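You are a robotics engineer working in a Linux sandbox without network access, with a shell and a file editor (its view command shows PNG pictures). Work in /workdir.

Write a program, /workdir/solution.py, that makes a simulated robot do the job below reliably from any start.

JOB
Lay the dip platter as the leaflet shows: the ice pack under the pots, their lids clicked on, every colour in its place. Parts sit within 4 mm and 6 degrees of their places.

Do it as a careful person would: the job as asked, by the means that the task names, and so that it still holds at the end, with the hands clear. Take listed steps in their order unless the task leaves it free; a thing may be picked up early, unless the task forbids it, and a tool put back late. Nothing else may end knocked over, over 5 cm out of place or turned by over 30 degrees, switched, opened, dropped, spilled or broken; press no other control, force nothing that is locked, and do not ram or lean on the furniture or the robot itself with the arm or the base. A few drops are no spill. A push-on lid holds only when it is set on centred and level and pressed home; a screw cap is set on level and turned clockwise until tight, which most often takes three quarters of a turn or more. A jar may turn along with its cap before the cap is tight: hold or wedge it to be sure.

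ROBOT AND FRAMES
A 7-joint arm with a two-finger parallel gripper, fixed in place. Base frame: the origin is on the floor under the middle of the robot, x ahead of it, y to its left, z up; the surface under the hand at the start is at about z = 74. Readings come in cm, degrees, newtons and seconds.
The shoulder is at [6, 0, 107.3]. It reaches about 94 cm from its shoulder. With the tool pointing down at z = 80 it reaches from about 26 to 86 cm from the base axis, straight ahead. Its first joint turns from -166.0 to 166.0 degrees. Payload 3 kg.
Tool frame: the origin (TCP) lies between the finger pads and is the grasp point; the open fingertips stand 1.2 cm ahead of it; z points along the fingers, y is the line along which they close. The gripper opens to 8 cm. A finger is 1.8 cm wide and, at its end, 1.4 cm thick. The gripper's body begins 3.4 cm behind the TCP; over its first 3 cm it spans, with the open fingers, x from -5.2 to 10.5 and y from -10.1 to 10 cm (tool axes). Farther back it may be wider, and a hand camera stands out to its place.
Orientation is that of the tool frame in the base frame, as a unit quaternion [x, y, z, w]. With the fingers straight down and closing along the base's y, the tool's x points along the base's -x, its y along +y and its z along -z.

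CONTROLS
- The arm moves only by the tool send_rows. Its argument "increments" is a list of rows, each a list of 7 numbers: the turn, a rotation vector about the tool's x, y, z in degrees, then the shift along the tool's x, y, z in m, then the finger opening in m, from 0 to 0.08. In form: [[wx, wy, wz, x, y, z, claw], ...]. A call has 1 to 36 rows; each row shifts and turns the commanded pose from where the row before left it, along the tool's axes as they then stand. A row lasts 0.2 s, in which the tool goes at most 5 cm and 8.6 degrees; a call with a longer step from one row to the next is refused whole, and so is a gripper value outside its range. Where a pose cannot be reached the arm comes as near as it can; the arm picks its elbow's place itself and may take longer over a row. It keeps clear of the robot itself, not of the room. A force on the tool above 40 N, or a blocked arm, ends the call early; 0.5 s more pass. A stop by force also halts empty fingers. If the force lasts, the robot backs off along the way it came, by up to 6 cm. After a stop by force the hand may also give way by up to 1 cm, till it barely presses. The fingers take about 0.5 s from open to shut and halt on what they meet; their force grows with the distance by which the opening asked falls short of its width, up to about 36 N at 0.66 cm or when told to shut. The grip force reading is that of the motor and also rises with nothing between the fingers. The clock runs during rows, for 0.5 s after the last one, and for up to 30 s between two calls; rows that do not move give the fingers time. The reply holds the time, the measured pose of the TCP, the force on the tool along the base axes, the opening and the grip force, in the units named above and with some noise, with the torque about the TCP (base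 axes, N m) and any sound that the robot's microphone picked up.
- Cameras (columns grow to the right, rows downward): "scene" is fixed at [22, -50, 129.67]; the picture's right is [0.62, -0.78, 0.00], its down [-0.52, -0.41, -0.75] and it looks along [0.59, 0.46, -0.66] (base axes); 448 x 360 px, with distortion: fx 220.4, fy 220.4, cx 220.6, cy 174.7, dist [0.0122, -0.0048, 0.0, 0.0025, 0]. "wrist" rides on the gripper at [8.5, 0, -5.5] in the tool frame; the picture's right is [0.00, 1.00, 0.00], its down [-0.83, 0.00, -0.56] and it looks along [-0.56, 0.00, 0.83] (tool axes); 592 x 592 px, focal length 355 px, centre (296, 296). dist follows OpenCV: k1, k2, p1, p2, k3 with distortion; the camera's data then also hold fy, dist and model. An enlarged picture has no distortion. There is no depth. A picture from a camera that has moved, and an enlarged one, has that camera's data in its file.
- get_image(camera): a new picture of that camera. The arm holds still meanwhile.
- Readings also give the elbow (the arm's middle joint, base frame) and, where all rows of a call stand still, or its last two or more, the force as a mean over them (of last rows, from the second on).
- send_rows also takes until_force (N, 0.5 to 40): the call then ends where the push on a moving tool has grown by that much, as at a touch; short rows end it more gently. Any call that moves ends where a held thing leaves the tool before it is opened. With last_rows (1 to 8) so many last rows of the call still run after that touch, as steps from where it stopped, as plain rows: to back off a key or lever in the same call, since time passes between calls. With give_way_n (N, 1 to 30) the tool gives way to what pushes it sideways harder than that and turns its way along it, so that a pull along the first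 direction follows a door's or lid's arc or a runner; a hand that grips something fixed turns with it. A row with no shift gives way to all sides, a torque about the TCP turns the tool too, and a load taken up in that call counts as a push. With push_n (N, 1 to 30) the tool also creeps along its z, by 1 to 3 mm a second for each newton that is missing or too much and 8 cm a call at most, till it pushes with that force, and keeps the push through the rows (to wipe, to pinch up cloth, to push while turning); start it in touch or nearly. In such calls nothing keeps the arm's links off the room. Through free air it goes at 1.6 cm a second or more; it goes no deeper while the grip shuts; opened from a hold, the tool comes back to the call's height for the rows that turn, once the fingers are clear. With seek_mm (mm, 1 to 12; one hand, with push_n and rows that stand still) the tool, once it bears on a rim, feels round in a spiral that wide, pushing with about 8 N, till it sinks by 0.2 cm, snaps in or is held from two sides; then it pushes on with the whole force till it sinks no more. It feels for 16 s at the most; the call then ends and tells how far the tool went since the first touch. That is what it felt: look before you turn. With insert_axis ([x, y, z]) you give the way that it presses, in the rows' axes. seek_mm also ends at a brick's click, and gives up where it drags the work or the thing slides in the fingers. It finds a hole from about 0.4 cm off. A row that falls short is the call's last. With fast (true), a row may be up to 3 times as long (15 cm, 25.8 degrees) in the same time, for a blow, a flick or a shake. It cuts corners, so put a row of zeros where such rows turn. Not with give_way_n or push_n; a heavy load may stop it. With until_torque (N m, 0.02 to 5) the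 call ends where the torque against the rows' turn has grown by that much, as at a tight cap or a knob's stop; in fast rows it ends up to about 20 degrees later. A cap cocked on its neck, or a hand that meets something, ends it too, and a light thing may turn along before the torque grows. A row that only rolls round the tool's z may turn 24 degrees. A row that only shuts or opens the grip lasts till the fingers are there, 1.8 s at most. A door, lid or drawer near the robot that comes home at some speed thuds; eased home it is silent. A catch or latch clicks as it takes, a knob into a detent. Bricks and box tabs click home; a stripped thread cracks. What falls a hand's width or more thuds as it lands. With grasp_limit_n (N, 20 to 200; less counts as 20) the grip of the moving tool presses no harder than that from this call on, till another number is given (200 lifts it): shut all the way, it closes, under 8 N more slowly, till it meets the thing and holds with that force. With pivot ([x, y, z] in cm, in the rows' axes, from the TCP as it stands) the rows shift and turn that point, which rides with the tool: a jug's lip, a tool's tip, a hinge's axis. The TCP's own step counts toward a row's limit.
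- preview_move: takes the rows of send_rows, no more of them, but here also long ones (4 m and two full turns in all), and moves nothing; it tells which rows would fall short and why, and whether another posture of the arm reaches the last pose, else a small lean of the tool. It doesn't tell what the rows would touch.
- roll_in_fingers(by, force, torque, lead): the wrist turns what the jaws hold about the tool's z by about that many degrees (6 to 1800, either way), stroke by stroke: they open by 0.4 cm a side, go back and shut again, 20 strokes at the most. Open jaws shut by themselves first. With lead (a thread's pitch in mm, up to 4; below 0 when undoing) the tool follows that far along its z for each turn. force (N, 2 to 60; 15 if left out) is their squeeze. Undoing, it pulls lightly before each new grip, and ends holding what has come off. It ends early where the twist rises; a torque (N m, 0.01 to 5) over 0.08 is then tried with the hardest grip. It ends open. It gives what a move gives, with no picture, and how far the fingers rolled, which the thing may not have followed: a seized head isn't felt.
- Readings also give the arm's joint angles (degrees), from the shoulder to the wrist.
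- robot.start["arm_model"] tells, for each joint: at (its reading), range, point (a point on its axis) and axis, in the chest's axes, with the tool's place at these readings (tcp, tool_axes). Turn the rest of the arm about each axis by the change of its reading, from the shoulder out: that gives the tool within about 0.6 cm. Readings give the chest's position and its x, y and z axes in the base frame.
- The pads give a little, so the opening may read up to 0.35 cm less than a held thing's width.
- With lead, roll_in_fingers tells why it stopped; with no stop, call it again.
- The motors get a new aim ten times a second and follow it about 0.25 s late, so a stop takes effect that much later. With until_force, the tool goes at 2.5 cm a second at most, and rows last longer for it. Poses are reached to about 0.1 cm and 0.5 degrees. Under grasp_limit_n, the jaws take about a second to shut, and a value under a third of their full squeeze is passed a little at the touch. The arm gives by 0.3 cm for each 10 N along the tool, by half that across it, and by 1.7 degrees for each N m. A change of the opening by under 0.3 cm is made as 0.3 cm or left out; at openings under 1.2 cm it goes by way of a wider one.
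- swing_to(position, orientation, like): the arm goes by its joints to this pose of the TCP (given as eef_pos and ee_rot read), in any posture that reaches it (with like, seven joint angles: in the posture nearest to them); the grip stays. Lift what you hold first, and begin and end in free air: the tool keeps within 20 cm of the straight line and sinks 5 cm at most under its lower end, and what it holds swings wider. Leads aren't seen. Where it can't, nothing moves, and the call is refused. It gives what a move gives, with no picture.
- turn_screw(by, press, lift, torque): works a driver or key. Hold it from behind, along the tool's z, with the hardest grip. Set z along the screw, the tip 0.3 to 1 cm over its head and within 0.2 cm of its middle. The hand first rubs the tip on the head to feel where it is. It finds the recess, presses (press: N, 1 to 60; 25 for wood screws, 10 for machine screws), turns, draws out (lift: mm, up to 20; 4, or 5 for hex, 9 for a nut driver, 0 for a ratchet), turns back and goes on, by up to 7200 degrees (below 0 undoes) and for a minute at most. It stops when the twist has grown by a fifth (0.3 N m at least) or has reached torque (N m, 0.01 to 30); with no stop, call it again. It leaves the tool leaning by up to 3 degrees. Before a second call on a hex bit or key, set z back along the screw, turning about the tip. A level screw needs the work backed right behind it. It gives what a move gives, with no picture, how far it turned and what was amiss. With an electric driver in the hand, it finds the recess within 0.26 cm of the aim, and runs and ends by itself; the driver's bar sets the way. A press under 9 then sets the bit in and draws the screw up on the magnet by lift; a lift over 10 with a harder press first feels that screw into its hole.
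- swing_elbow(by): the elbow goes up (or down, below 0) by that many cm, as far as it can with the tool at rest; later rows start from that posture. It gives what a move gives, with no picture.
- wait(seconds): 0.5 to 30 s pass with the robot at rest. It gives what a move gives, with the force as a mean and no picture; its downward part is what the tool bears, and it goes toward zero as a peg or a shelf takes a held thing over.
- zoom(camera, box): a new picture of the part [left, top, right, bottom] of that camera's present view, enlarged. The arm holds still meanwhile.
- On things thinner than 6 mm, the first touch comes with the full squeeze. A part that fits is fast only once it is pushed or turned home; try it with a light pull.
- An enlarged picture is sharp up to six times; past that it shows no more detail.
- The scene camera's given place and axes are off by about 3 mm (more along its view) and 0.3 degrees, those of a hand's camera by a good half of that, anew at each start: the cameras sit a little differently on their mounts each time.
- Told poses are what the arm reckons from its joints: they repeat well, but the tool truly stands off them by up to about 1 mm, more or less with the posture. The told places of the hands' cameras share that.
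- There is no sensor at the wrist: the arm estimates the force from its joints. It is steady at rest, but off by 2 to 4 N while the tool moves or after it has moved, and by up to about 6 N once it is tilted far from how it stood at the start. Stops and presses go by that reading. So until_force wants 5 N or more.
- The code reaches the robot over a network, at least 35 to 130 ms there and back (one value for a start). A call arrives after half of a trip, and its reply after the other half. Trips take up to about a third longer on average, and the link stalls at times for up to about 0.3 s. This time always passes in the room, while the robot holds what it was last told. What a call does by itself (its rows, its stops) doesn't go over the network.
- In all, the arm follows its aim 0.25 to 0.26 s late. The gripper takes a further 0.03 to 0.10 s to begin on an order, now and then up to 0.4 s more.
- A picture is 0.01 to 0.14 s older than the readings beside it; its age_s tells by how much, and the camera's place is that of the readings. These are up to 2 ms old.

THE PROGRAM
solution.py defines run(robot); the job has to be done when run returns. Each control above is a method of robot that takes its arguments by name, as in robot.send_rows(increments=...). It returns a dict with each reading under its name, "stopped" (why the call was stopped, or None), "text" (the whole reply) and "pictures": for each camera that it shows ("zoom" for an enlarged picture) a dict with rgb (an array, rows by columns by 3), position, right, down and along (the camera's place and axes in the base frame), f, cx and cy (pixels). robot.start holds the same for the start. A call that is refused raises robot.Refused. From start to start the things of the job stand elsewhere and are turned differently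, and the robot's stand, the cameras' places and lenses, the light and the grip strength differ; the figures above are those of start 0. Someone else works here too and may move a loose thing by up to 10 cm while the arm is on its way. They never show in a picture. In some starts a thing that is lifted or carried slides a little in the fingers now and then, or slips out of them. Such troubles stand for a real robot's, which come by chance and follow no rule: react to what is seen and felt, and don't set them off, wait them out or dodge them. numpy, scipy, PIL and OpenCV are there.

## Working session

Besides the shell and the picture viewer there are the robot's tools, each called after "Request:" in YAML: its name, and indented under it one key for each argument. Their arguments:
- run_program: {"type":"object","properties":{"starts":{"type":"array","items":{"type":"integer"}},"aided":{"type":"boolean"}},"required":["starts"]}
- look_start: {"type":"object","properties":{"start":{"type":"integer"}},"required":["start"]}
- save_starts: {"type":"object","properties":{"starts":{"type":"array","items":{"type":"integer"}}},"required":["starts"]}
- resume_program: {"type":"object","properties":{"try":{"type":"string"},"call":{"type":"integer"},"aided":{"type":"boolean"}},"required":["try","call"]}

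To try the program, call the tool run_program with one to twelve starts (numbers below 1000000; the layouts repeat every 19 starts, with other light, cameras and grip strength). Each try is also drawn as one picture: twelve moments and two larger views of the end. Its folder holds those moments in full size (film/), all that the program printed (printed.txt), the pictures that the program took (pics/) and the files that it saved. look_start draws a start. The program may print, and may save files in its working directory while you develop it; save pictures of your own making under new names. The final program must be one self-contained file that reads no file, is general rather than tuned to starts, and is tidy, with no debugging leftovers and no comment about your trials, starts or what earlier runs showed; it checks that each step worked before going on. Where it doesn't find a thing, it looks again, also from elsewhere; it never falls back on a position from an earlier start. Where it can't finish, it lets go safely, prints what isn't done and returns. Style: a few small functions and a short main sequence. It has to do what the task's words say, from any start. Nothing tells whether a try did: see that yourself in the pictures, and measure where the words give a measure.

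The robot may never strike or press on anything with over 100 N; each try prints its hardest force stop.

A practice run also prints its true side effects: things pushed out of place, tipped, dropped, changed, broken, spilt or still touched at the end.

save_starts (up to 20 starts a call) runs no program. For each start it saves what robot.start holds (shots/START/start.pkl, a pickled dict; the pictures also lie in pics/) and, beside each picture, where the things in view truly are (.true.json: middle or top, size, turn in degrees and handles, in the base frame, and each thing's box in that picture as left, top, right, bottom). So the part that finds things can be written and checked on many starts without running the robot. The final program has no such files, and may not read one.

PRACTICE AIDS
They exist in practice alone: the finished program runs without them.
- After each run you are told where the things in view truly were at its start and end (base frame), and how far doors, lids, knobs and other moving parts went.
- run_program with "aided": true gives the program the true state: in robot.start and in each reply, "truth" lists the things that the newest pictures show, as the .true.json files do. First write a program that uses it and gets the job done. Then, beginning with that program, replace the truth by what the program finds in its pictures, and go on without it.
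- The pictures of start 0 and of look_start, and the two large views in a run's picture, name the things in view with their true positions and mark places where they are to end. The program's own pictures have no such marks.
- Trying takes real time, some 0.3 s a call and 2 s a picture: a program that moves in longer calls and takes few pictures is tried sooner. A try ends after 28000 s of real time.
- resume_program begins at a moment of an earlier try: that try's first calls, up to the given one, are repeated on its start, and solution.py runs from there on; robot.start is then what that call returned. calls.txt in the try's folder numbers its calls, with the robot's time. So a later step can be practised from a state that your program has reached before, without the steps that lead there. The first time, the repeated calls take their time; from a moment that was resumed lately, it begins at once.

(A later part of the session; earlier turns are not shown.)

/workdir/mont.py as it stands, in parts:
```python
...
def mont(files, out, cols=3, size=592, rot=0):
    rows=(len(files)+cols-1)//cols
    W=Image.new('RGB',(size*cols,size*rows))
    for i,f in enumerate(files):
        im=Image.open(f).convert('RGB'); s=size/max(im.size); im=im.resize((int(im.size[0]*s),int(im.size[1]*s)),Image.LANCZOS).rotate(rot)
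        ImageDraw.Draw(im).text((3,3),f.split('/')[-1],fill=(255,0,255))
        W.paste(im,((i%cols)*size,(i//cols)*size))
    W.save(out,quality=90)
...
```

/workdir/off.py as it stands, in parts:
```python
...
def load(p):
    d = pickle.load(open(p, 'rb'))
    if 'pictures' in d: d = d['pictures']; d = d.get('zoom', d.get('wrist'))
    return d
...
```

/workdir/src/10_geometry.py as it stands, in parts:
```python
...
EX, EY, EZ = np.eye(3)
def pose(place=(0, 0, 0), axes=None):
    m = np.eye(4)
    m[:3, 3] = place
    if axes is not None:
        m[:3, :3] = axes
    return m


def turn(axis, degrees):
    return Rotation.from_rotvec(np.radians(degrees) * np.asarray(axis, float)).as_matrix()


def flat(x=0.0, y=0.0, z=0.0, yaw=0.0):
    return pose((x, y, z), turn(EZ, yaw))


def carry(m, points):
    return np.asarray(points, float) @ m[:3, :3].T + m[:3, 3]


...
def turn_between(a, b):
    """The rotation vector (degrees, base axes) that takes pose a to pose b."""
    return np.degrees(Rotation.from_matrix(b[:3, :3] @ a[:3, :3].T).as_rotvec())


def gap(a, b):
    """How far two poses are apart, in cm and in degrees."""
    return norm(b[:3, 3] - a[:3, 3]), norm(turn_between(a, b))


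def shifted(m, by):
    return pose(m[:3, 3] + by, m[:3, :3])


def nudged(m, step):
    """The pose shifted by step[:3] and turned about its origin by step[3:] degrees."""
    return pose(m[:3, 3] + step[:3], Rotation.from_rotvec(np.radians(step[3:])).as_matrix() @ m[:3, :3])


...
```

```bash
cd /workdir && ls && cat src/00_head.py src/10_geometry.py && cat lib0.py collect.py
```

```text
c_finger.py
c_holder.py
c_plat.py
c_right.py
calib1.py
collect.py
lib0.py
mont.py
off.py
pics
runs
shots
solution.py
src
start0
view
"""Lays the dip platter in the order and the colours that its leaflet shows."""
from itertools import permutations, product

import cv2
import numpy as np
from numpy.linalg import inv, norm
from scipy.spatial.transform import Rotation
# ---------------------------------------------------------------- poses (4 x 4, cm)

EX, EY, EZ = np.eye(3)


def pose(place=(0, 0, 0), axes=None):
    m = np.eye(4)
    m[:3, 3] = place
    if axes is not None:
        m[:3, :3] = axes
    return m


def turn(axis, degrees):
    return Rotation.from_rotvec(np.radians(degrees) * np.asarray(axis, float)).as_matrix()


def flat(x=0.0, y=0.0, z=0.0, yaw=0.0):
    return pose((x, y, z), turn(EZ, yaw))


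def carry(m, points):
    return np.asarray(points, float) @ m[:3, :3].T + m[:3, 3]


def unit(v):
    return v / np.maximum(np.linalg.norm(v, axis=-1, keepdims=True), 1e-9)


def dot(a, b):
    return np.sum(a * b, axis=-1)


def wrap(angle, period=360.0):
    return (angle + period / 2) % period - period / 2


def yaw_of(m):
    return np.degrees(np.arctan2(m[1, 0] - m[0, 1], m[0, 0] + m[1, 1]))


def tilt_of(m):
    return np.degrees(np.arccos(np.clip(m[2, 2], -1, 1)))


def turn_between(a, b):
    """The rotation vector (degrees, base axes) that takes pose a to pose b."""
    return np.degrees(Rotation.from_matrix(b[:3, :3] @ a[:3, :3].T).as_rotvec())


def gap(a, b):
    """How far two poses are apart, in cm and in degrees."""
    return norm(b[:3, 3] - a[:3, 3]), norm(turn_between(a, b))


def shifted(m, by):
    return pose(m[:3, 3] + by, m[:3, :3])


def nudged(m, step):
    """The pose shifted by step[:3] and turned about its origin by step[3:] degrees."""
    return pose(m[:3, 3] + step[:3], Rotation.from_rotvec(np.radians(step[3:])).as_matrix() @ m[:3, :3])


# ---------------------------------------------------------------- wire models

class Shape:
    """The edges of a thing that show in a picture, and the solids that hide what is behind it."""

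    def __init__(self):
        self.samples = np.zeros((0, 13))      # point, way, two face normals, rounding
        self.boxes, self.drums, self.sides = [], [], []

    def _add(self, points, ways, face_a, face_b, rounding):
        columns = [np.broadcast_to(c, points.shape) for c in (points, ways, face_a, face_b)]
        self.samples = np.vstack([self.samples, np.hstack(columns + [np.full((len(points), 1), rounding)])])

    def line(self, a, b, face_a=EZ, face_b=EZ, rounding=0.0, spacing=0.45):
        a, b = np.array(a, float), np.array(b, float)
        count = max(2, int(norm(b - a) / spacing + 0.37))
        points = a + np.outer((np.arange(count) + 1) / (count + 1), b - a)
        self._add(points - rounding * (face_a + face_b), unit(b - a), face_a, face_b, rounding)
        return self

    def ring(self, x, y, z, radius, up=1, out=1):
        angle = np.linspace(0, 2 * np.pi, max(16, int(16 * radius + 0.37)), endpoint=False)
        radial = np.column_stack([np.cos(angle), np.sin(angle), 0 * angle])
        self._add(radius * radial + (x, y, z), np.cross(EZ, radial), up * EZ, out * radial, 0.0)
        return self

    def box(self, a, b, edges="", rounding=0.0, spacing=0.45):
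        """A block between two corners; edges holds 't' (top), 'u' (upright) and 'b' (bottom)."""
        low, high = np.minimum(a, b).astype(float), np.maximum(a, b).astype(float)
        self.boxes.append((low + 0.3 * rounding, high - 0.3 * rounding))
        for way in range(3):
            i, j = [k for k in range(3) if k != way]
            for si, sj in product((-1, 1), repeat=2):
                if ("u" if way == 2 else "t" if sj > 0 else "b") in edges:
                    start = low.copy()
                    start[i], start[j] = (low, high)[si > 0][i], (low, high)[sj > 0][j]
                    end = start + np.eye(3)[way] * (high - low)
                    self.line(start, end, si * np.eye(3)[i], sj * np.eye(3)[j], rounding, spacing)
        return self

    def drum(self, x, y, low, high, radius, sides=True):
        self.drums.append((x, y, low, high, radius))
        if sides:
            self.sides += [(x, y, z, radius) for z in np.linspace(low, high, int((high - low) / 0.35 + 3.37))[1:-1]]
        return self

    def outline(self, eye):
        """Points on the edges as seen from eye, the edges' ways, and which of them face the eye."""
        points, ways, face_a, face_b = np.split(self.samples[:, :12], 4, axis=1)
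        sight = eye - points
        see_a, see_b = dot(sight, face_a) > 0, dot(sight, face_b) > 0
        across = unit(np.cross(ways, sight))
        across *= np.sign(dot(across, face_a + face_b))[:, None]
        bulge = np.where((see_a & see_b)[:, None], unit(face_a + face_b), across)
        points, facing = points + self.samples[:, 12:] * bulge, see_a | see_b
        if self.sides:
            axis, radius = np.hsplit(np.array(self.sides), [3])
            sight = (eye - axis) * (1, 1, 0)
            near = np.minimum(radius / norm(sight, axis=1, keepdims=True), 1)
            across = np.cross(EZ, unit(sight)) * np.sqrt(1 - near ** 2)
            points = np.vstack([points] + [axis + radius * (near * unit(sight) + s * across) for s in (-1, 1)])
            ways = np.vstack([ways, np.tile(EZ, (2 * len(axis), 1))])
            facing = np.concatenate([facing, np.tile(near[:, 0] < 0.9, 2)])
        return points, ways, facing

    def hides(self, eye, points, margin):
        """Which points lie behind the solids, grown by margin."""
        sight = eye - points
        sight[np.abs(sight) < 1e-9] = 1e-9
        hidden = np.zeros(len(points), bool)
        for low, high in self.boxes:
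            a, b = (low - margin - points) / sight, (high + margin - points) / sight
            hidden |= np.maximum(np.minimum(a, b).max(1), 0) < np.minimum(np.maximum(a, b).min(1), 1)
        for x, y, low, high, radius in self.drums:
            a, b = (low - margin - points[:, 2]) / sight[:, 2], (high + margin - points[:, 2]) / sight[:, 2]
            first, last = np.maximum(np.minimum(a, b), 0), np.minimum(np.maximum(a, b), 1)
            off, way = points[:, :2] - (x, y), sight[:, :2]
            nearest = np.clip(-dot(off, way) / dot(way, way), first, last)
            hidden |= (first < last) & (norm(off + nearest[:, None] * way, axis=1) < radius + margin)
        return hidden
import numpy as np, json, pickle
from scipy.spatial.transform import Rotation as Rot
from PIL import Image
DOWN = np.diag([-1.0, 1.0, -1.0])
def ori(yaw=0.0, pitch=0.0, roll=0.0):
    """Tool pointing down, turned by yaw; pitch > 0 leans the fingertips away from the camera side."""
    return Rot.from_euler('ZYX', [yaw, -pitch, roll], degrees=True).as_matrix() @ DOWN
class Arm:
    def __init__(s, robot):
        s.r = robot; s.take(robot.start); s.claw = 0.08
    def take(s, rep):
        s.rep = rep; s.p = np.array(rep['eef_pos'], float); s.R = Rot.from_quat(rep['ee_rot']).as_matrix(); return rep
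    def rows(s, p, R, step=4.0, turn=7.0):
        p = np.array(p, float)
        w = Rot.from_matrix(s.R.T @ R).as_rotvec()
        n = int(max(1, np.ceil(np.linalg.norm(p - s.p) / step), np.ceil(np.degrees(np.linalg.norm(w)) / turn)))
        out = []
        for i in range(n):
            Ri = s.R @ Rot.from_rotvec(w * i / n).as_matrix()
            out.append([*np.degrees(w / n), *(Ri.T @ (p - s.p) / n / 100), s.claw])
        return [[float(v) for v in r] for r in out]
    def go(s, p, R=None, step=4.0, **kw):
        R = s.R if R is None else R
        rows = s.rows(p, R, step)
        for i in range(0, len(rows), 36):
            s.take(s.r.send_rows(increments=rows[i:i+36], **kw))
        print('go', np.round(p, 2), '->', s.p, 'rot err %.2f' % np.degrees(Rot.from_matrix(s.R.T @ R).magnitude()), s.rep['stopped'], s.rep['wrist_force'], s.rep['clock'])
        return s.rep
CAM = np.array([8.5, 0, -5.5]); ALONG = np.array([-0.5626, 0, 0.8267])
def proj(c, P):
    d = np.atleast_2d(P) - c['position']
    z = d @ c['along']
    return np.stack([c['cx'] + c['f'] * (d @ c['right']) / z, c['cy'] + c.get('fy', c['f']) * (d @ c['down']) / z], -1)
def keep(name, pic):
    pickle.dump(pic, open(name + '.pkl', 'wb')); Image.fromarray(pic['rgb']).save(name + '.png')
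def zoom_at(robot, cam, c, P, half, name):
    u, v = proj(c, P)[0]; h, w = c['rgb'].shape[:2]
    u = min(max(u, half), w - half); v = min(max(v, half), h - half)
    r = robot.zoom(camera=cam, box=[int(u - half), int(v - half), int(u + half), int(v + half)])
    keep(name, r['pictures']['zoom'])
def shot(robot, name):
    c = robot.get_image(camera='wrist')['pictures']['wrist']; keep(name, c); return c
def aimcam(a, S, T, dist, yaw, pitch):
    R = S[:3,:3] @ ori(yaw, pitch)
    a.go(S[:3,:3] @ np.array(T) + S[:3,3] - R @ ALONG * dist - R @ CAM, R)
def pic(a, robot, name):
    c = robot.get_image(camera='wrist')['pictures']['wrist']
    LOG[name] = dict(c, eef=a.p, R=a.R)
    return c
LOG = {}
def run(robot):
    a = Arm(robot)
    T = {t['name']: t for t in robot.start['truth']}
    ice = T['ice pack']; yaw = ice['yaw'] + 90
    S = np.eye(4); S[:3,:3] = Rot.from_euler('z', yaw, degrees=True).as_matrix(); S[:3,3] = np.array([*ice['centre'][:2], 74]) - S[:3,:3] @ [-1.4, 30.5, 0]
    a.go([a.p[0], a.p[1], 112])
    for i, h in enumerate([-40, 5, 50]):
        a.go([6 + 44*np.cos(np.radians(h)), 44*np.sin(np.radians(h)), 116], ori(h, -8)); pic(a, robot, 'high%d' % i)
    aimcam(a, S, [-1, 30, 2], 32, 0, -12); pic(a, robot, 'left')
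    aimcam(a, S, [0, 0, 2], 30, 0, -12); pic(a, robot, 'plat')
    aimcam(a, S, [18, 0, 6], 32, 0, 15); c = pic(a, robot, 'leaf')
    LOG['leafz'] = robot.zoom(camera='wrist', box=[116, 116, 476, 476])['pictures']['zoom']
    aimcam(a, S, [2, -30, 2], 34, 0, -12); pic(a, robot, 'right')
    aimcam(a, S, [-18, -30, 2], 36, 0, -25); pic(a, robot, 'front')
    LOG['S'] = S
    pickle.dump(LOG, open('log.pkl', 'wb'))
```

```bash
cd /workdir && cat off.py calib1.py && ls runs runs/007_start19 && cat shots/0/pics/000_scene.true.json | head -c 5000
```

```text
import pickle, numpy as np, cv2
from PIL import Image
def load(p):
    d = pickle.load(open(p, 'rb'))
    if 'pictures' in d: d = d['pictures']; d = d.get('zoom', d.get('wrist'))
    return d
def ray(c, u, v):
    return c['along'] + (u - c['cx']) / c['f'] * c['right'] + (v - c['cy']) / c['f'] * c['down']
def bp(c, u, v, z):
    d = ray(c, u, v); return c['position'] + d * (z - c['position'][2]) / d[2]
def bpx(c, u, v, x, ax=0):
    d = ray(c, u, v); return c['position'] + d * (x - c['position'][ax]) / d[ax]
def tri(obs):
    A = np.zeros((3, 3)); b = np.zeros(3)
    for c, u, v in obs:
        d = ray(c, u, v); d /= np.linalg.norm(d); M = np.eye(3) - np.outer(d, d); A += M; b += M @ c['position']
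    return np.linalg.solve(A, b)
exec(open('src/00_head.py').read()); exec(open('src/10_geometry.py').read())
from off import load
from PIL import Image
import sys
np.set_printoptions(precision=3,suppress=True,linewidth=160)
CAM = pose((8.5,0,-5.5), np.array([[0,1,0],[-0.8267,0,-0.5626],[-0.5626,0,0.8267]]).T)
def hand(w):
    s=Shape()
    for k in (-1,1):
        s.box((-0.95,k*(w/2-0.15),-0.7),(0.95,k*(w/2+1.5),1.2))
        s.box((-1,k*(w/2+0.6),-1.5),(1,k*(w/2+2.2),-0.6)); s.box((-1.1,k*(w/2+0.9),-3.6),(1.1,k*(w/2+2.8),-1.4))
    return s
class V:
    def __init__(s,c,name=''):
        s.c=c; s.name=name; s.im=cv2.GaussianBlur(c['rgb'].astype(np.float32),(0,0),0.8)
        s.told=pose(c['position'],np.column_stack([c['right'],c['down'],c['along']])); s.tool=s.told@inv(CAM)
    def cam(s,fix): return s.told@pose(fix[:3],Rotation.from_rotvec(np.radians(fix[3:])).as_matrix())
    def project(s,P,fix):
        q=carry(inv(s.cam(fix)),P); return q[:,:2]/q[:,2:]*s.c['f']+(s.c['cx']-.5,s.c['cy']-.5)
def match(v,shape,T,fix,reach,others=(),own=-0.06):
    eye=v.cam(fix)[:3,3]; e=carry(inv(T),eye)
    p,w,ok=shape.outline(e); ok&=~shape.hides(e,p,own)
    P=carry(T,p); W=w@T[:3,:3].T
    for sh,M in list(others)+([(hand(8),v.tool)] if own>-1 else []): ok&=~sh.hides(carry(inv(M),eye),carry(inv(M),P),0.1)
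    uv=v.project(P,fix); t=unit(v.project(P+0.01*W,fix)-uv); n=t[:,::-1]*(1,-1)
    ok&=(uv>reach+3).all(1)&(uv<589-reach).all(1)&(carry(inv(v.cam(fix)),P)[:,2]>1)
    o=np.arange(-reach-1,reach+1.01,0.5)
    pr=0
    for a in (-2,0,2):
        g=(uv[:,None]+n[:,None]*o[None,:,None]+a*t[:,None]).astype(np.float32)
        pr=pr+cv2.remap(v.im,g[...,0],g[...,1],cv2.INTER_CUBIC)/3
    gr=norm(pr[:,2:]-pr[:,:-2],axis=2); o=o[1:-1]
    pk=(gr[:,1:-1]>=gr[:,2:])&(gr[:,1:-1]>gr[:,:-2])
    sc=pk*gr[:,1:-1]*np.exp(-0.5*(o[1:-1]/(0.6*reach))**2)
    k=sc.argmax(1)+1; i=np.arange(len(k))
    a,b,c=gr[i,k-1],gr[i,k],gr[i,k+1]
    d=o[k]+0.5*np.clip(0.5*(a-c)/np.minimum(a-2*b+c,-1e-6),-1,1)
    ok&=(sc.max(1)>4)
    return ok,uv+n*d[:,None],n,uv
def solve(views,scene,par,sig,reaches,own=-0.06):
    names=list(sig); x0=np.array([par[k] for k in names],float); x=x0.copy(); S=np.array([sig[k] for k in names])
    def get(x):
        p=dict(par); p.update(zip(names,x)); return p
    for reach in reaches:
        p=get(x); things=scene(p); fix=np.array([p['c%d'%i] for i in range(6)])
        M=[(v,j,match(v,sh,T,fix,reach*(v.c['f']/355)**0.7,[t for k,t in enumerate(things) if k!=j],own)) for v in views for j,(sh,T) in enumerate(things)]
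        M=[m for m in M if m[2][0].any()]
        def res(x):
            p=get(x); th=scene(p); fix=np.array([p['c%d'%i] for i in range(6)]); r=[]
            for v,j,(ok,q,n,_) in M:
                sh,T=th[j]; P=carry(T,sh.outline(carry(inv(T),v.cam(fix)[:3,3]))[0])
                r.append(dot(v.project(P[ok],fix)-q[ok],n[ok])/(v.c['f']/355)**0.7)
            return np.concatenate(r)
        r=res(x); J=np.column_stack([(res(x+1e-4*e)-r)/1e-4 for e in np.eye(len(x))]); d=np.zeros(len(x))
        for it in range(6):
            w=1/(1+((r+J@d)/max(0.6,reach/4))**2)**2/4
            H=J.T@(J*w[:,None])+np.diag(1/S**2); d=-np.linalg.solve(H,J.T@(w*r)+(x-x0)/S**2)
        x=x+d
    r=r+J@d
    print('n',len(r),'med',np.median(abs(r)).round(2),'inl',(abs(r)<1).mean().round(2))
    print('  '.join('%s=%.3f(%.3f)'%(k,v,s) for k,v,s in zip(names,x,np.sqrt(np.diag(inv(H))))))
    p=get(x); ims={}
    for v,j,(ok,q,n,uv) in M:
        im=ims.setdefault(v.name,cv2.resize(v.c['rgb'],None,fx=2,fy=2,interpolation=cv2.INTER_CUBIC))
        for a,b in zip(uv[ok],q[ok]): cv2.circle(im,tuple(np.round((a*2+.5)*16).astype(int)),24,(0,255,0) if norm(a-b)<(v.c['f']/355)**0.7 else (255,0,255),-1,cv2.LINE_AA,4)
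    for k,im in ims.items(): Image.fromarray(im).save('view/o_%s.png'%k)
    return p
def views(run,names): return [V(load(f'runs/{run}/{n}.pkl'),n) for n in names.split()]
FIX={'c%d'%i:0.0 for i in range(6)}; FIX['c0']=-0.15; FS={'c%d'%i:(0.2 if i<3 else 0.2) for i in range(6)}
runs:
002_start1
003_start0
004_start0
005_start0
006_start0
007_start19
007_start20
007_start21
007_start22
007_start23
007_start24
007_start25
007_start26
007_start27
007_start28

runs/007_start19:
calls.txt
film
film.png
log.pkl
pics
printed.txt
solution.py
{"time_s": 0.0, "things": [{"name": "bamboo platter", "centre": [67.8, 5.5, 76.4], "size": [28.0, 20.0, 4.8], "yaw": -90.0, "tilt": 0, "foot_top_z": [74.0, 78.8], "box": [141, 130, 226, 191]}, {"name": "ice pack", "centre": [66.7, 36.0, 75.7], "size": [22.0, 5.6, 1.8], "yaw": -90.0, "tilt": 0, "foot_top_z": [74.8, 76.6], "box": [116, 124, 155, 146]}, {"name": "pot holder", "centre": [75.5, 36.0, 77.2], "size": [26.1, 8.1, 2.8], "yaw": -90.0, "tilt": 0, "foot_top_z": [75.8, 78.6], "box": [126, 118, 174, 139]}, {"name": "blue dip pot", "centre": [75.9, -15.0, 77.4], "size": [4.8, 4.8, 5.2], "yaw": -90.0, "tilt": 0, "foot_top_z": [74.8, 80.0], "box": [230, 156, 243, 174]}, {"name": "green dip pot", "centre": [75.9, -22.5, 77.4], "size": [4.8, 4.8, 5.2], "yaw": -90.0, "tilt": 0, "foot_top_z": [74.8, 80.0], "box": [246, 164, 261, 182]}, {"name": "red dip pot", "centre": [79.5, -29.1, 77.4], "size": [4.8, 4.8, 5.2], "yaw": 175.0, "tilt": 0, "foot_top_z": [74.8, 80.0], "box": [267, 166, 283, 185]}, {"name": "dip spoon", "centre": [76.1, -36.5, 80.4], "size": [2.4, 0.9, 11.2], "yaw": -90.0, "tilt": 0, "foot_top_z": [74.8, 86.0], "box": [288, 171, 298, 192]}, {"name": "dip spoon", "centre": [68.6, -36.5, 80.4], "size": [2.4, 0.9, 11.2], "yaw": -90.0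, "tilt": 0, "foot_top_z": [74.8, 86.0], "box": [277, 184, 288, 206]}, {"name": "white divider", "centre": [60.5, 42.5, 76.2], "size": [8.9, 0.4, 2.8], "yaw": -90.0, "tilt": 0, "foot_top_z": [74.8, 77.6], "box": [108, 129, 121, 141]}, {"name": "white divider", "centre": [60.5, 29.5, 76.2], "size": [8.9, 0.4, 2.8], "yaw": -90.0, "tilt": 0, "foot_top_z": [74.8, 77.6], "box": [124, 138, 138, 151]}, {"name": "white divider", "centre": [56.5, 42.5, 76.2], "size": [8.9, 0.4, 2.8], "yaw": -90.0, "tilt": 0, "foot_top_z": [74.8, 77.6], "box": [100, 132, 113, 144]}, {"name": "white divider", "centre": [56.5, 29.5, 76.2], "size": [8.9, 0.4, 2.8], "yaw": -90.0, "tilt": 0, "foot_top_z": [74.8, 77.6], "box": [116, 142, 131, 155]}, {"name": "carrot bundle", "centre": [58.7, -25.0, 76.5], "size": [3.4, 7.3, 3.5], "yaw": -90.0, "tilt": 0, "foot_top_z": [74.8, 78.3], "box": [220, 196, 241, 219]}, {"name": "cucumber bundle", "centre": [46.6, -31.8, 75.7], "size": [3.4, 7.3, 3.5], "yaw": 118.0, "tilt": 0, "foot_top_z": [74.0, 77.5], "box": [215, 235, 232, 266]}, {"name": "red pepper bundle", "centre": [58.7, -19.5, 76.5], "size": [3.4, 7.3, 3.5], "yaw": -90.0, "tilt": 0, "foot_top_z": [74.8, 78.3], "box": [206, 189, 227, 210]}, {"name": "white radish bundle", "centre": [58.7, -14.0, 76.5], "size": [3.4, 7.3, 3.5], "yaw": -90.0, "tilt": 0, "foot_top_z": [74.8, 78.3], "box": [193, 181, 215, 201]}]}
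```

View /workdir/start0/pics/000_scene.png

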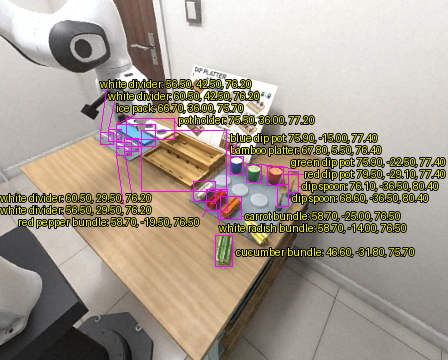

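```bash
cd /workdir && cat mont.py && python3 - <<'E'
import pickle
from PIL import Image
L=pickle.load(open('runs/007_start19/log.pkl','rb'))
fs=[]
for k in L:
    if k=='S': continue
    Image.fromarray(L[k]['rgb']).save('view/t_%s.png'%k); fs.append('view/t_%s.png'%k)
print(' '.join(fs))
import os
os.system('python3 mont.py view/m.png 3 592 '+' '.join(fs))
E
```

```text
import sys
from PIL import Image, ImageDraw
def mont(files, out, cols=3, size=592, rot=0):
    rows=(len(files)+cols-1)//cols
    W=Image.new('RGB',(size*cols,size*rows))
    for i,f in enumerate(files):
        im=Image.open(f).convert('RGB'); s=size/max(im.size); im=im.resize((int(im.size[0]*s),int(im.size[1]*s)),Image.LANCZOS).rotate(rot)
        ImageDraw.Draw(im).text((3,3),f.split('/')[-1],fill=(255,0,255))
        W.paste(im,((i%cols)*size,(i//cols)*size))
    W.save(out,quality=90)
if __name__=='__main__':
    mont(sys.argv[4:],sys.argv[1],int(sys.argv[2]),int(sys.argv[3]))
view/t_high0.png view/t_high1.png view/t_high2.png view/t_left.png view/t_plat.png view/t_leaf.png view/t_leafz.png view/t_right.png view/t_front.png
```

View /workdir/view/m.png

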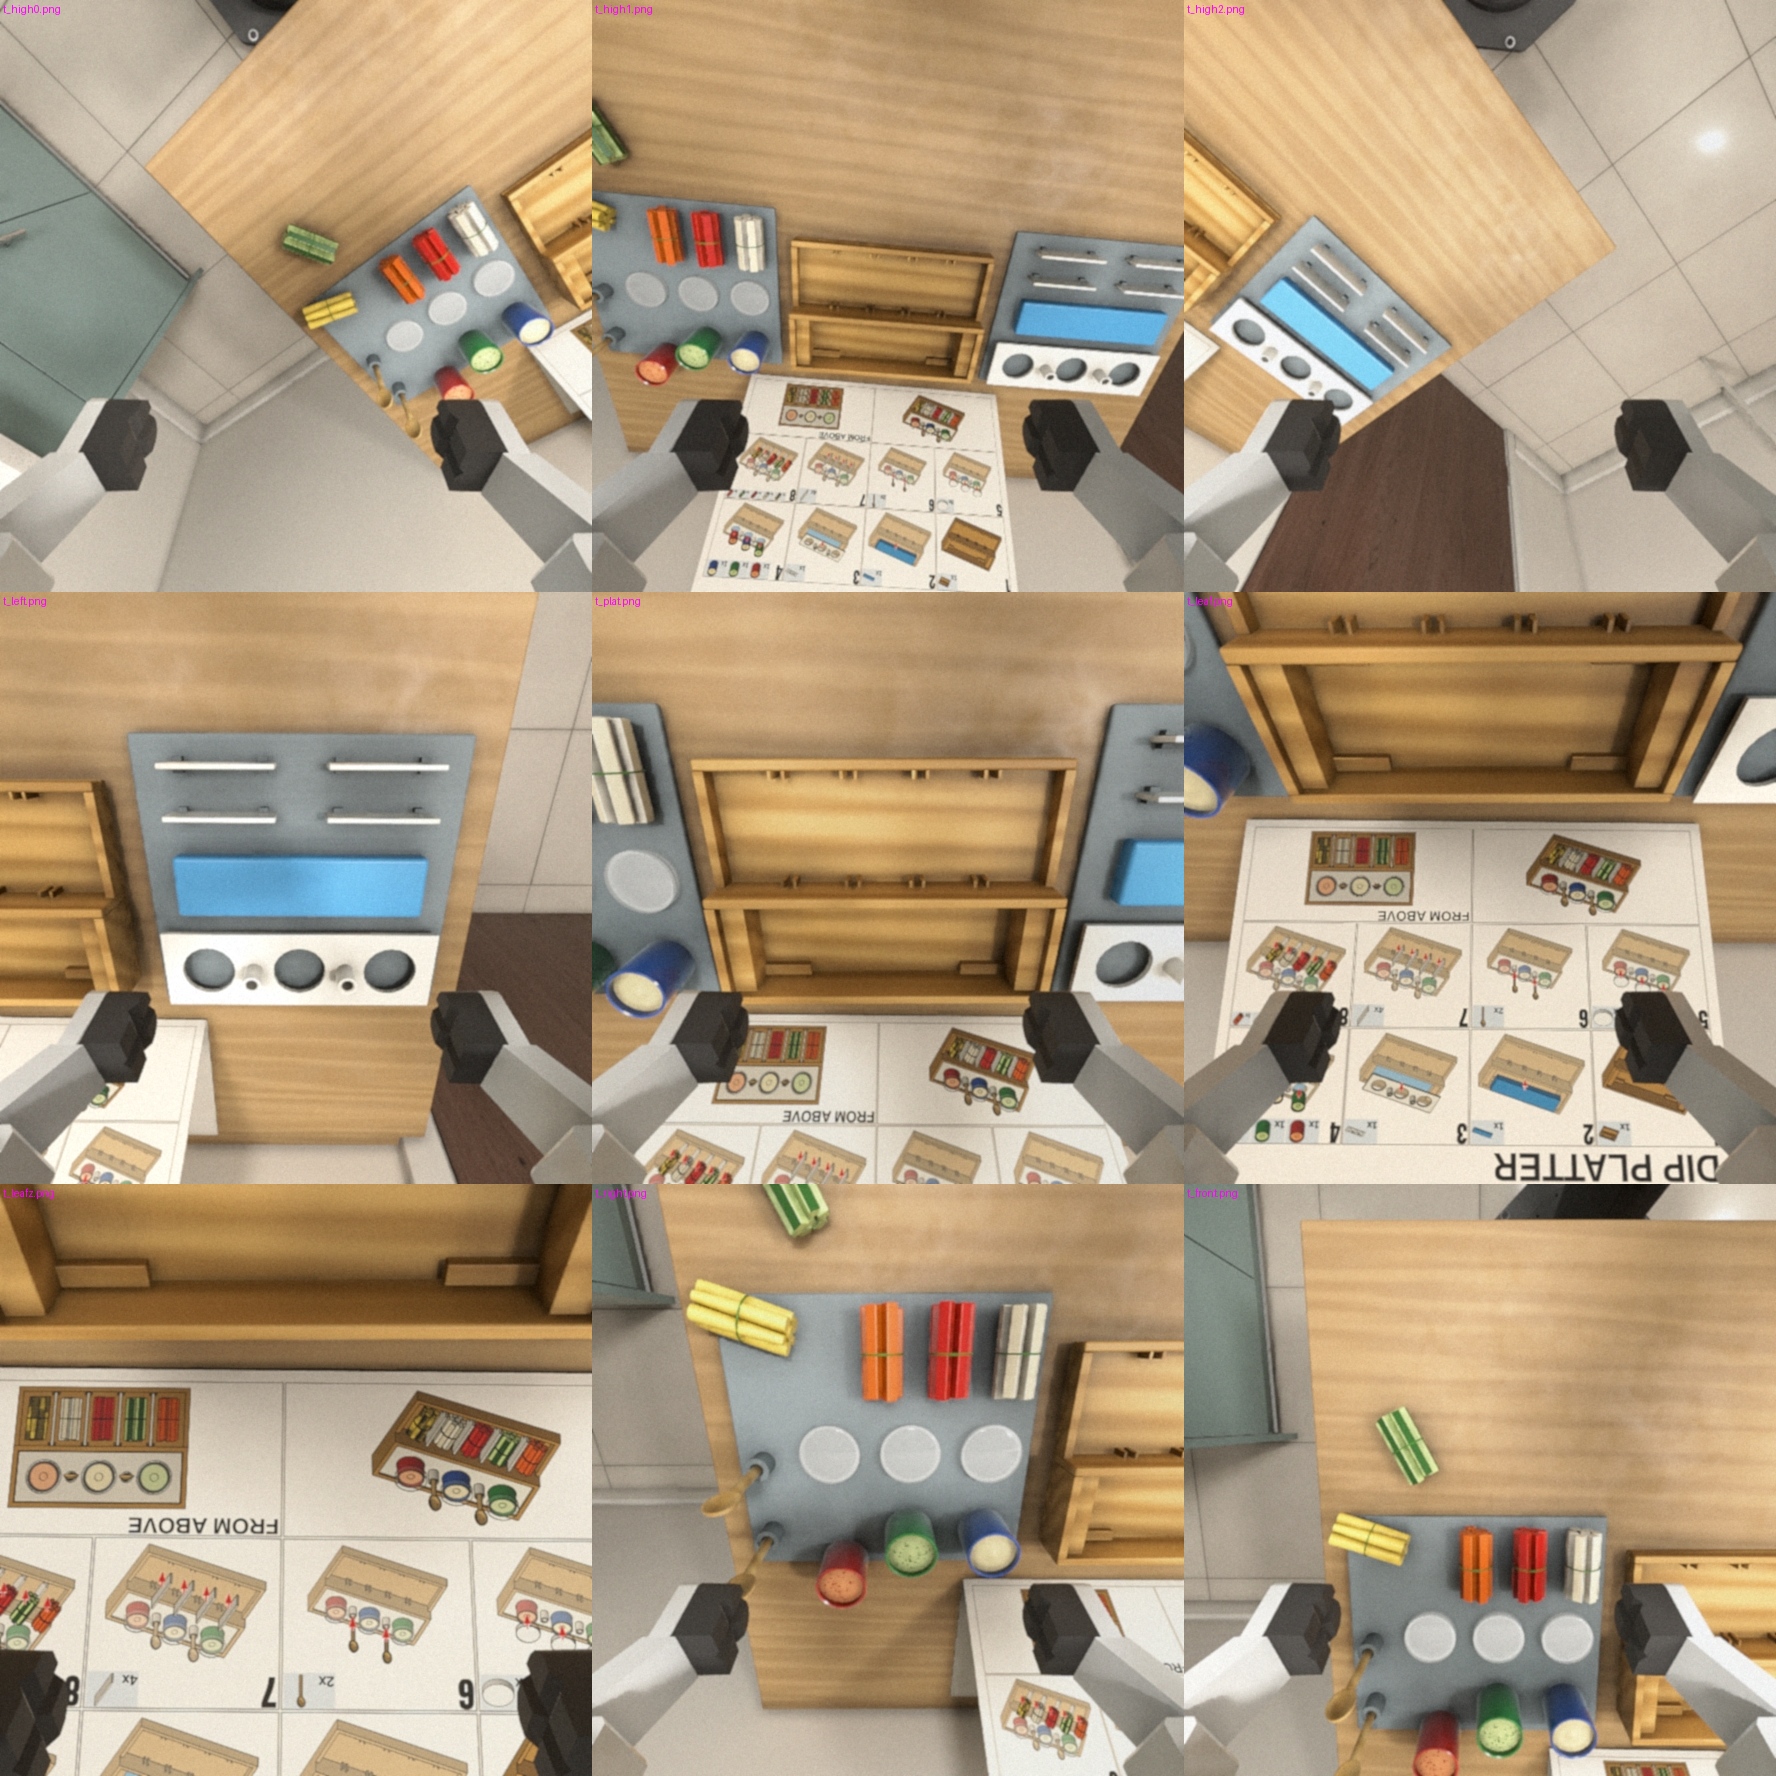

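```bash
cd /workdir && cat > exlib.py <<'E'
import pickle
from PIL import Image
np.set_printoptions(precision=2, suppress=True, linewidth=160)
DOWN = np.diag([-1.0, 1.0, -1.0])
def hand_axes(heading, lean=0.0):
    return turn(EZ, heading) @ turn(EY, -lean) @ DOWN
class Arm:
    def __init__(self, robot, claw=8.0):
        self.robot, self.claw = robot, claw
        self.read(robot.start); self.aim = self.pose
    def read(self, reply):
        self.reply, self.width, self.force = reply, reply["width"], np.array(reply["wrist_force"])
        self.pose = pose(reply["eef_pos"], Rotation.from_quat(reply["ee_rot"]).as_matrix())
    def rows(self, goals, step, swing):
        rows, at = [], self.aim
        for goal in goals:
            far, angle = gap(at, goal)
            count = int(max(far / step, angle / swing)) + 1
            change = np.append(goal[:3, 3] - at[:3, 3], turn_between(at, goal)) / count
            for _ in range(count):
                rows.append([*(change[3:] @ at[:3, :3]), *(change[:3] @ at[:3, :3] / 100), self.claw / 100])
                at = nudged(at, change)
        return np.array(rows).tolist()
    def move(self, *goals, step=4.0, swing=7.0, say=None, **options):
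        rows = self.rows(goals, step, swing)
        for first in range(0, len(rows), 36):
            self.read(self.robot.send_rows(increments=rows[first:first + 36], **options))
            if self.reply["stopped"]:
                self.aim = self.pose
                break
        else:
            self.aim = goals[-1]
        if say or self.reply["stopped"]: self.say(say)
        return not self.reply["stopped"]
    def grip(self, claw, say=None, n=1, **options):
        self.claw = claw
        self.read(self.robot.send_rows(increments=[[0, 0, 0, 0, 0, 0, claw / 100]] * n, **options))
        if say: self.say(say)
    def say(self, what):
        p = carry(inv(S), self.pose[:3, 3])
        print(what, p, 'w %.2f g %.1f' % (self.width, self.reply['finger_force']), 'F', self.force, 't', self.reply['clock'], self.reply['stopped'] or '', self.reply.get('sound', ''), [l for l in self.reply['text'].split('\n') if 'sound' in l.lower() or 'click' in l.lower() or 'thud' in l.lower()] or '')
    def shot(self, name, cam='wrist'):
        r = self.robot.get_image(camera=cam); c = r['pictures'][cam]
        pickle.dump(dict(c, tool=self.pose, width=self.width), open(name + '.pkl', 'wb')); Image.fromarray(c['rgb']).save(name + '.png'); return r
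def at(x, y, z, heading=0, lean=0):
    return S @ pose((x, y, z), hand_axes(heading, lean))
def tell(r, *words):
    for t in r['truth']:
        if any(w in t['name'] for w in words):
            print('   ', t['name'], carry(inv(S), t['centre']), t['yaw'], t['tilt'], np.array(t['foot_top_z']) - 74)
S = flat(68.1, 5.5, 74)
E
cat > ex1.py <<'E'
def run(robot):
    a = Arm(robot)
    a.move(at(-1.4, 30.5, 14, 90)); a.grip(6.2, 'open')
    a.move(at(-1.4, 30.5, 5, 90), say='hover'); a.shot('a1')
    a.move(at(-1.4, 30.5, 2.8, 90), step=0.4, until_force=6, say='down'); a.shot('a2')
    a.grip(0, 'shut', grasp_limit_n=30)
    a.move(at(-1.4, 30.5, 10, 90), step=1.5, say='up'); tell(a.shot('a3'), 'ice', 'holder')
    a.move(at(4.7, 0, 10, 90), at(4.7, 0, 7.2, 90), step=3, say='over'); tell(a.shot('a4'), 'ice', 'platter')
    a.move(at(4.7, 0, 2.8, 90), step=0.25, until_force=6, say='in'); print(a.reply['text'])
    a.grip(0, 'still', n=3)
    tell(a.shot('a5'), 'ice', 'platter')
    a.move(shifted(a.aim, 0.3 * EZ), say='up .3')
    a.grip(5.9, 'open'); a.grip(5.9, 'open', n=3); tell(a.shot('a6'), 'ice', 'platter')
    a.move(at(4.7, 0, 14, 90), step=1, say='out'); tell(a.shot('a7'), 'ice', 'platter')
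E
cat src/00_head.py src/10_geometry.py exlib.py ex1.py > solution.py
```

```text
(no output)
```

Request:
run_program:
  starts: [0]
  aided: true

```text
start 0: the program ran to its end; ended at 41 s after 21 calls; force stops 1, the hardest at 40 N; side effects: platter base is still touched; picture: runs/008_start0/film.png
truly, at the start (base frame, cm): bamboo platter middle [67.8, 5.5, 76.4], turned -90.0 degrees; ice pack middle [66.7, 36.0, 75.7], turned -90.0 degrees; pot holder middle [75.5, 36.0, 77.2], turned -90.0 degrees; blue dip pot middle [75.9, -15.0, 77.4], turned -90.0 degrees; green dip pot middle [75.9, -22.5, 77.4], turned -90.0 degrees; red dip pot middle [79.5, -29.1, 77.4], turned 175.0 degrees; dip spoon middle [76.1, -36.5, 80.4], turned -90.0 degrees; dip spoon middle [68.6, -36.5, 80.4], turned -90.0 degrees; white divider middle [60.5, 42.5, 76.2], turned -90.0 degrees; white divider middle [60.5, 29.5, 76.2], turned -90.0 degrees; white divider middle [56.5, 42.5, 76.2], turned -90.0 degrees; white divider middle [56.5, 29.5, 76.2], turned -90.0 degrees; carrot bundle middle [58.7, -25.0, 76.5], turned -90.0 degrees; cucumber bundle middle [46.6, -31.8, 75.7], turned 118.0 degrees; red pepper bundle middle [58.7, -19.5, 76.5], turned -90.0 degrees; white radish bundle middle [58.7, -14.0, 76.5], turned -90.0 degrees
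truly, at the end (base frame, cm): bamboo platter middle [67.7, 5.3, 85.8], turned -89.0 degrees; ice pack middle [65.2, 28.1, 81.3], turned -111.0 degrees; pot holder middle [75.8, 36.0, 77.2], turned -91.0 degrees; blue dip pot middle [75.9, -15.0, 77.4], turned -90.0 degrees; green dip pot middle [75.9, -22.5, 77.4], turned -90.0 degrees; red dip pot middle [79.5, -29.1, 77.4], turned 175.0 degrees; dip spoon middle [76.1, -36.5, 80.4], turned -90.0 degrees; dip spoon middle [68.6, -36.5, 80.4], turned -90.0 degrees; white divider middle [60.5, 42.5, 76.2], turned -90.0 degrees; white divider middle [60.5, 29.5, 76.2], turned -90.0 degrees; white divider middle [56.5, 42.5, 76.2], turned -90.0 degrees; white divider middle [56.5, 29.5, 76.2], turned -90.0 degrees; carrot bundle middle [58.7, -25.0, 76.5], turned -90.0 degrees; cucumber bundle middle [46.6, -31.8, 75.7], turned 118.0 degrees; red pepper bundle middle [58.7, -19.5, 76.5], turned -90.0 degrees; white radish bundle middle [58.7, -14.0, 76.5], turned -90.0 degrees
open [-1.38 30.47 14.07] w 6.20 g 0.0 F [ 0.9 -0.4 -2.1] t 4.2   
hover [-1.32 30.48  5.09] w 6.20 g 0.1 F [ 0.  -0.4 -0.7] t 5.4   
down [-1.42 30.45  2.82] w 6.20 g 0.1 F [ 0.  -0.3  1.6] t 7.6   
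shut [-1.42 30.44  2.83] w 5.57 g 29.6 F [-0.1 -0.5  1.7] t 9.0   
up [-1.4  30.44  9.97] w 5.57 g 29.8 F [ 1.1 -1.8 -4. ] t 10.6   
    ice pack [-1.4 30.5  8.9] -90.0 0 [8.  9.8]
    pot holder [ 7.4 30.5  3.2] -90.0 0 [1.8 4.6]
over [ 1.78 14.32 10.03] w 0.70 g 0.1 F [ 0.3 -0.7 -0.5] t 13.3 stopped in row 6: the held thing left the tool; the commanded pose is now the measured one  
    bamboo platter [-0.3  0.   2.4] -90.0 0 [0.  4.8]
    ice pack [-2.3 20.6  2.7] -107.0 5 [0.8 4.6]
in [ 4.37 -0.13  2.75] w 0.00 g 0.1 F [ 0.2 -0.4 -0.8] t 28.1   
clock: 28.1
eef_pos: [72.47, 5.37, 76.75]
ee_rot: [0.708, -0.706, -0.002, 0.001]
wrist_force: [0.2, -0.4, -0.8]
moment: [0.06, -0.02, -0.06]
width: 0.0
finger_force: 0.1
joint angles: [-5.4, 46.7, 10.8, 97.2, -12.8, 37.6, -77.8]
elbow: [34.6, -1.11, 123.09]
joints allow a turn about the tool's z of: [230.0, -150.0]
chest position: [-0.0, -0.01, 107.3]
chest axes: [[1.0, 0.0, 0.0], [0.0, 1.0, 0.0], [0.0, 0.0, 1.0]]
still [ 4.45 -0.21  2.74] w 0.00 g 0.0 F [-0.4 -1.1 -1.6] t 29.3   
    bamboo platter [-0.3  0.   2.4] -90.0 0 [0.  4.8]
    ice pack [-2.3 20.6  2.7] -107.0 5 [0.8 4.6]
up .3 [ 4.45 -0.2   3.07] w 0.00 g 0.0 F [ 1.2 -0.7 -1.9] t 30.4   
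open [ 4.56 -0.22  3.23] w 4.07 g 0.0 F [ 1.3 -0.8 -1.7] t 31.4 stopped in row 1: the force on the tool passed its limit at 40 N (the readings are from after the stop); the commanded pose is now the measured one  
open [ 4.69 -0.21  3.86] w 4.82 g 0.1 F [-3.4 -1.6 11.1] t 37.4   
    bamboo platter [-0.3 -0.1  2.4] -90.0 0 [0.  4.8]
    ice pack [-2.4 20.6  2.7] -107.0 5 [0.8 4.6]
out [ 4.56 -0.28 13.74] w 5.63 g 0.1 F [  0.7  -0.9 -10.8] t 40.5   
    bamboo platter [-0.4 -0.2 11.7] -89.0 2 [ 8.8 14.7]
    ice pack [-2.9 22.6  7.2] -112.0 30 [ 0.8 13.7]
```

```bash
cd /workdir && cat runs/008_start0/calls.txt && python3 mont.py view/m.png 2 592 runs/008_start0/a[1-4].png
```

```text
1 3.2 s send_rows
2 4.2 s send_rows
3 5.4 s send_rows
4 5.5 s get_image
5 7.6 s send_rows
6 7.7 s get_image
7 9.0 s send_rows
8 10.6 s send_rows
9 10.7 s get_image
10 13.3 s send_rows
11 13.4 s get_image
12 21.5 s send_rows
13 28.1 s send_rows
14 29.3 s send_rows
15 29.4 s get_image
16 30.4 s send_rows
17 31.4 s send_rows
18 37.4 s send_rows
19 37.5 s get_image
20 40.5 s send_rows
21 40.6 s get_image
```

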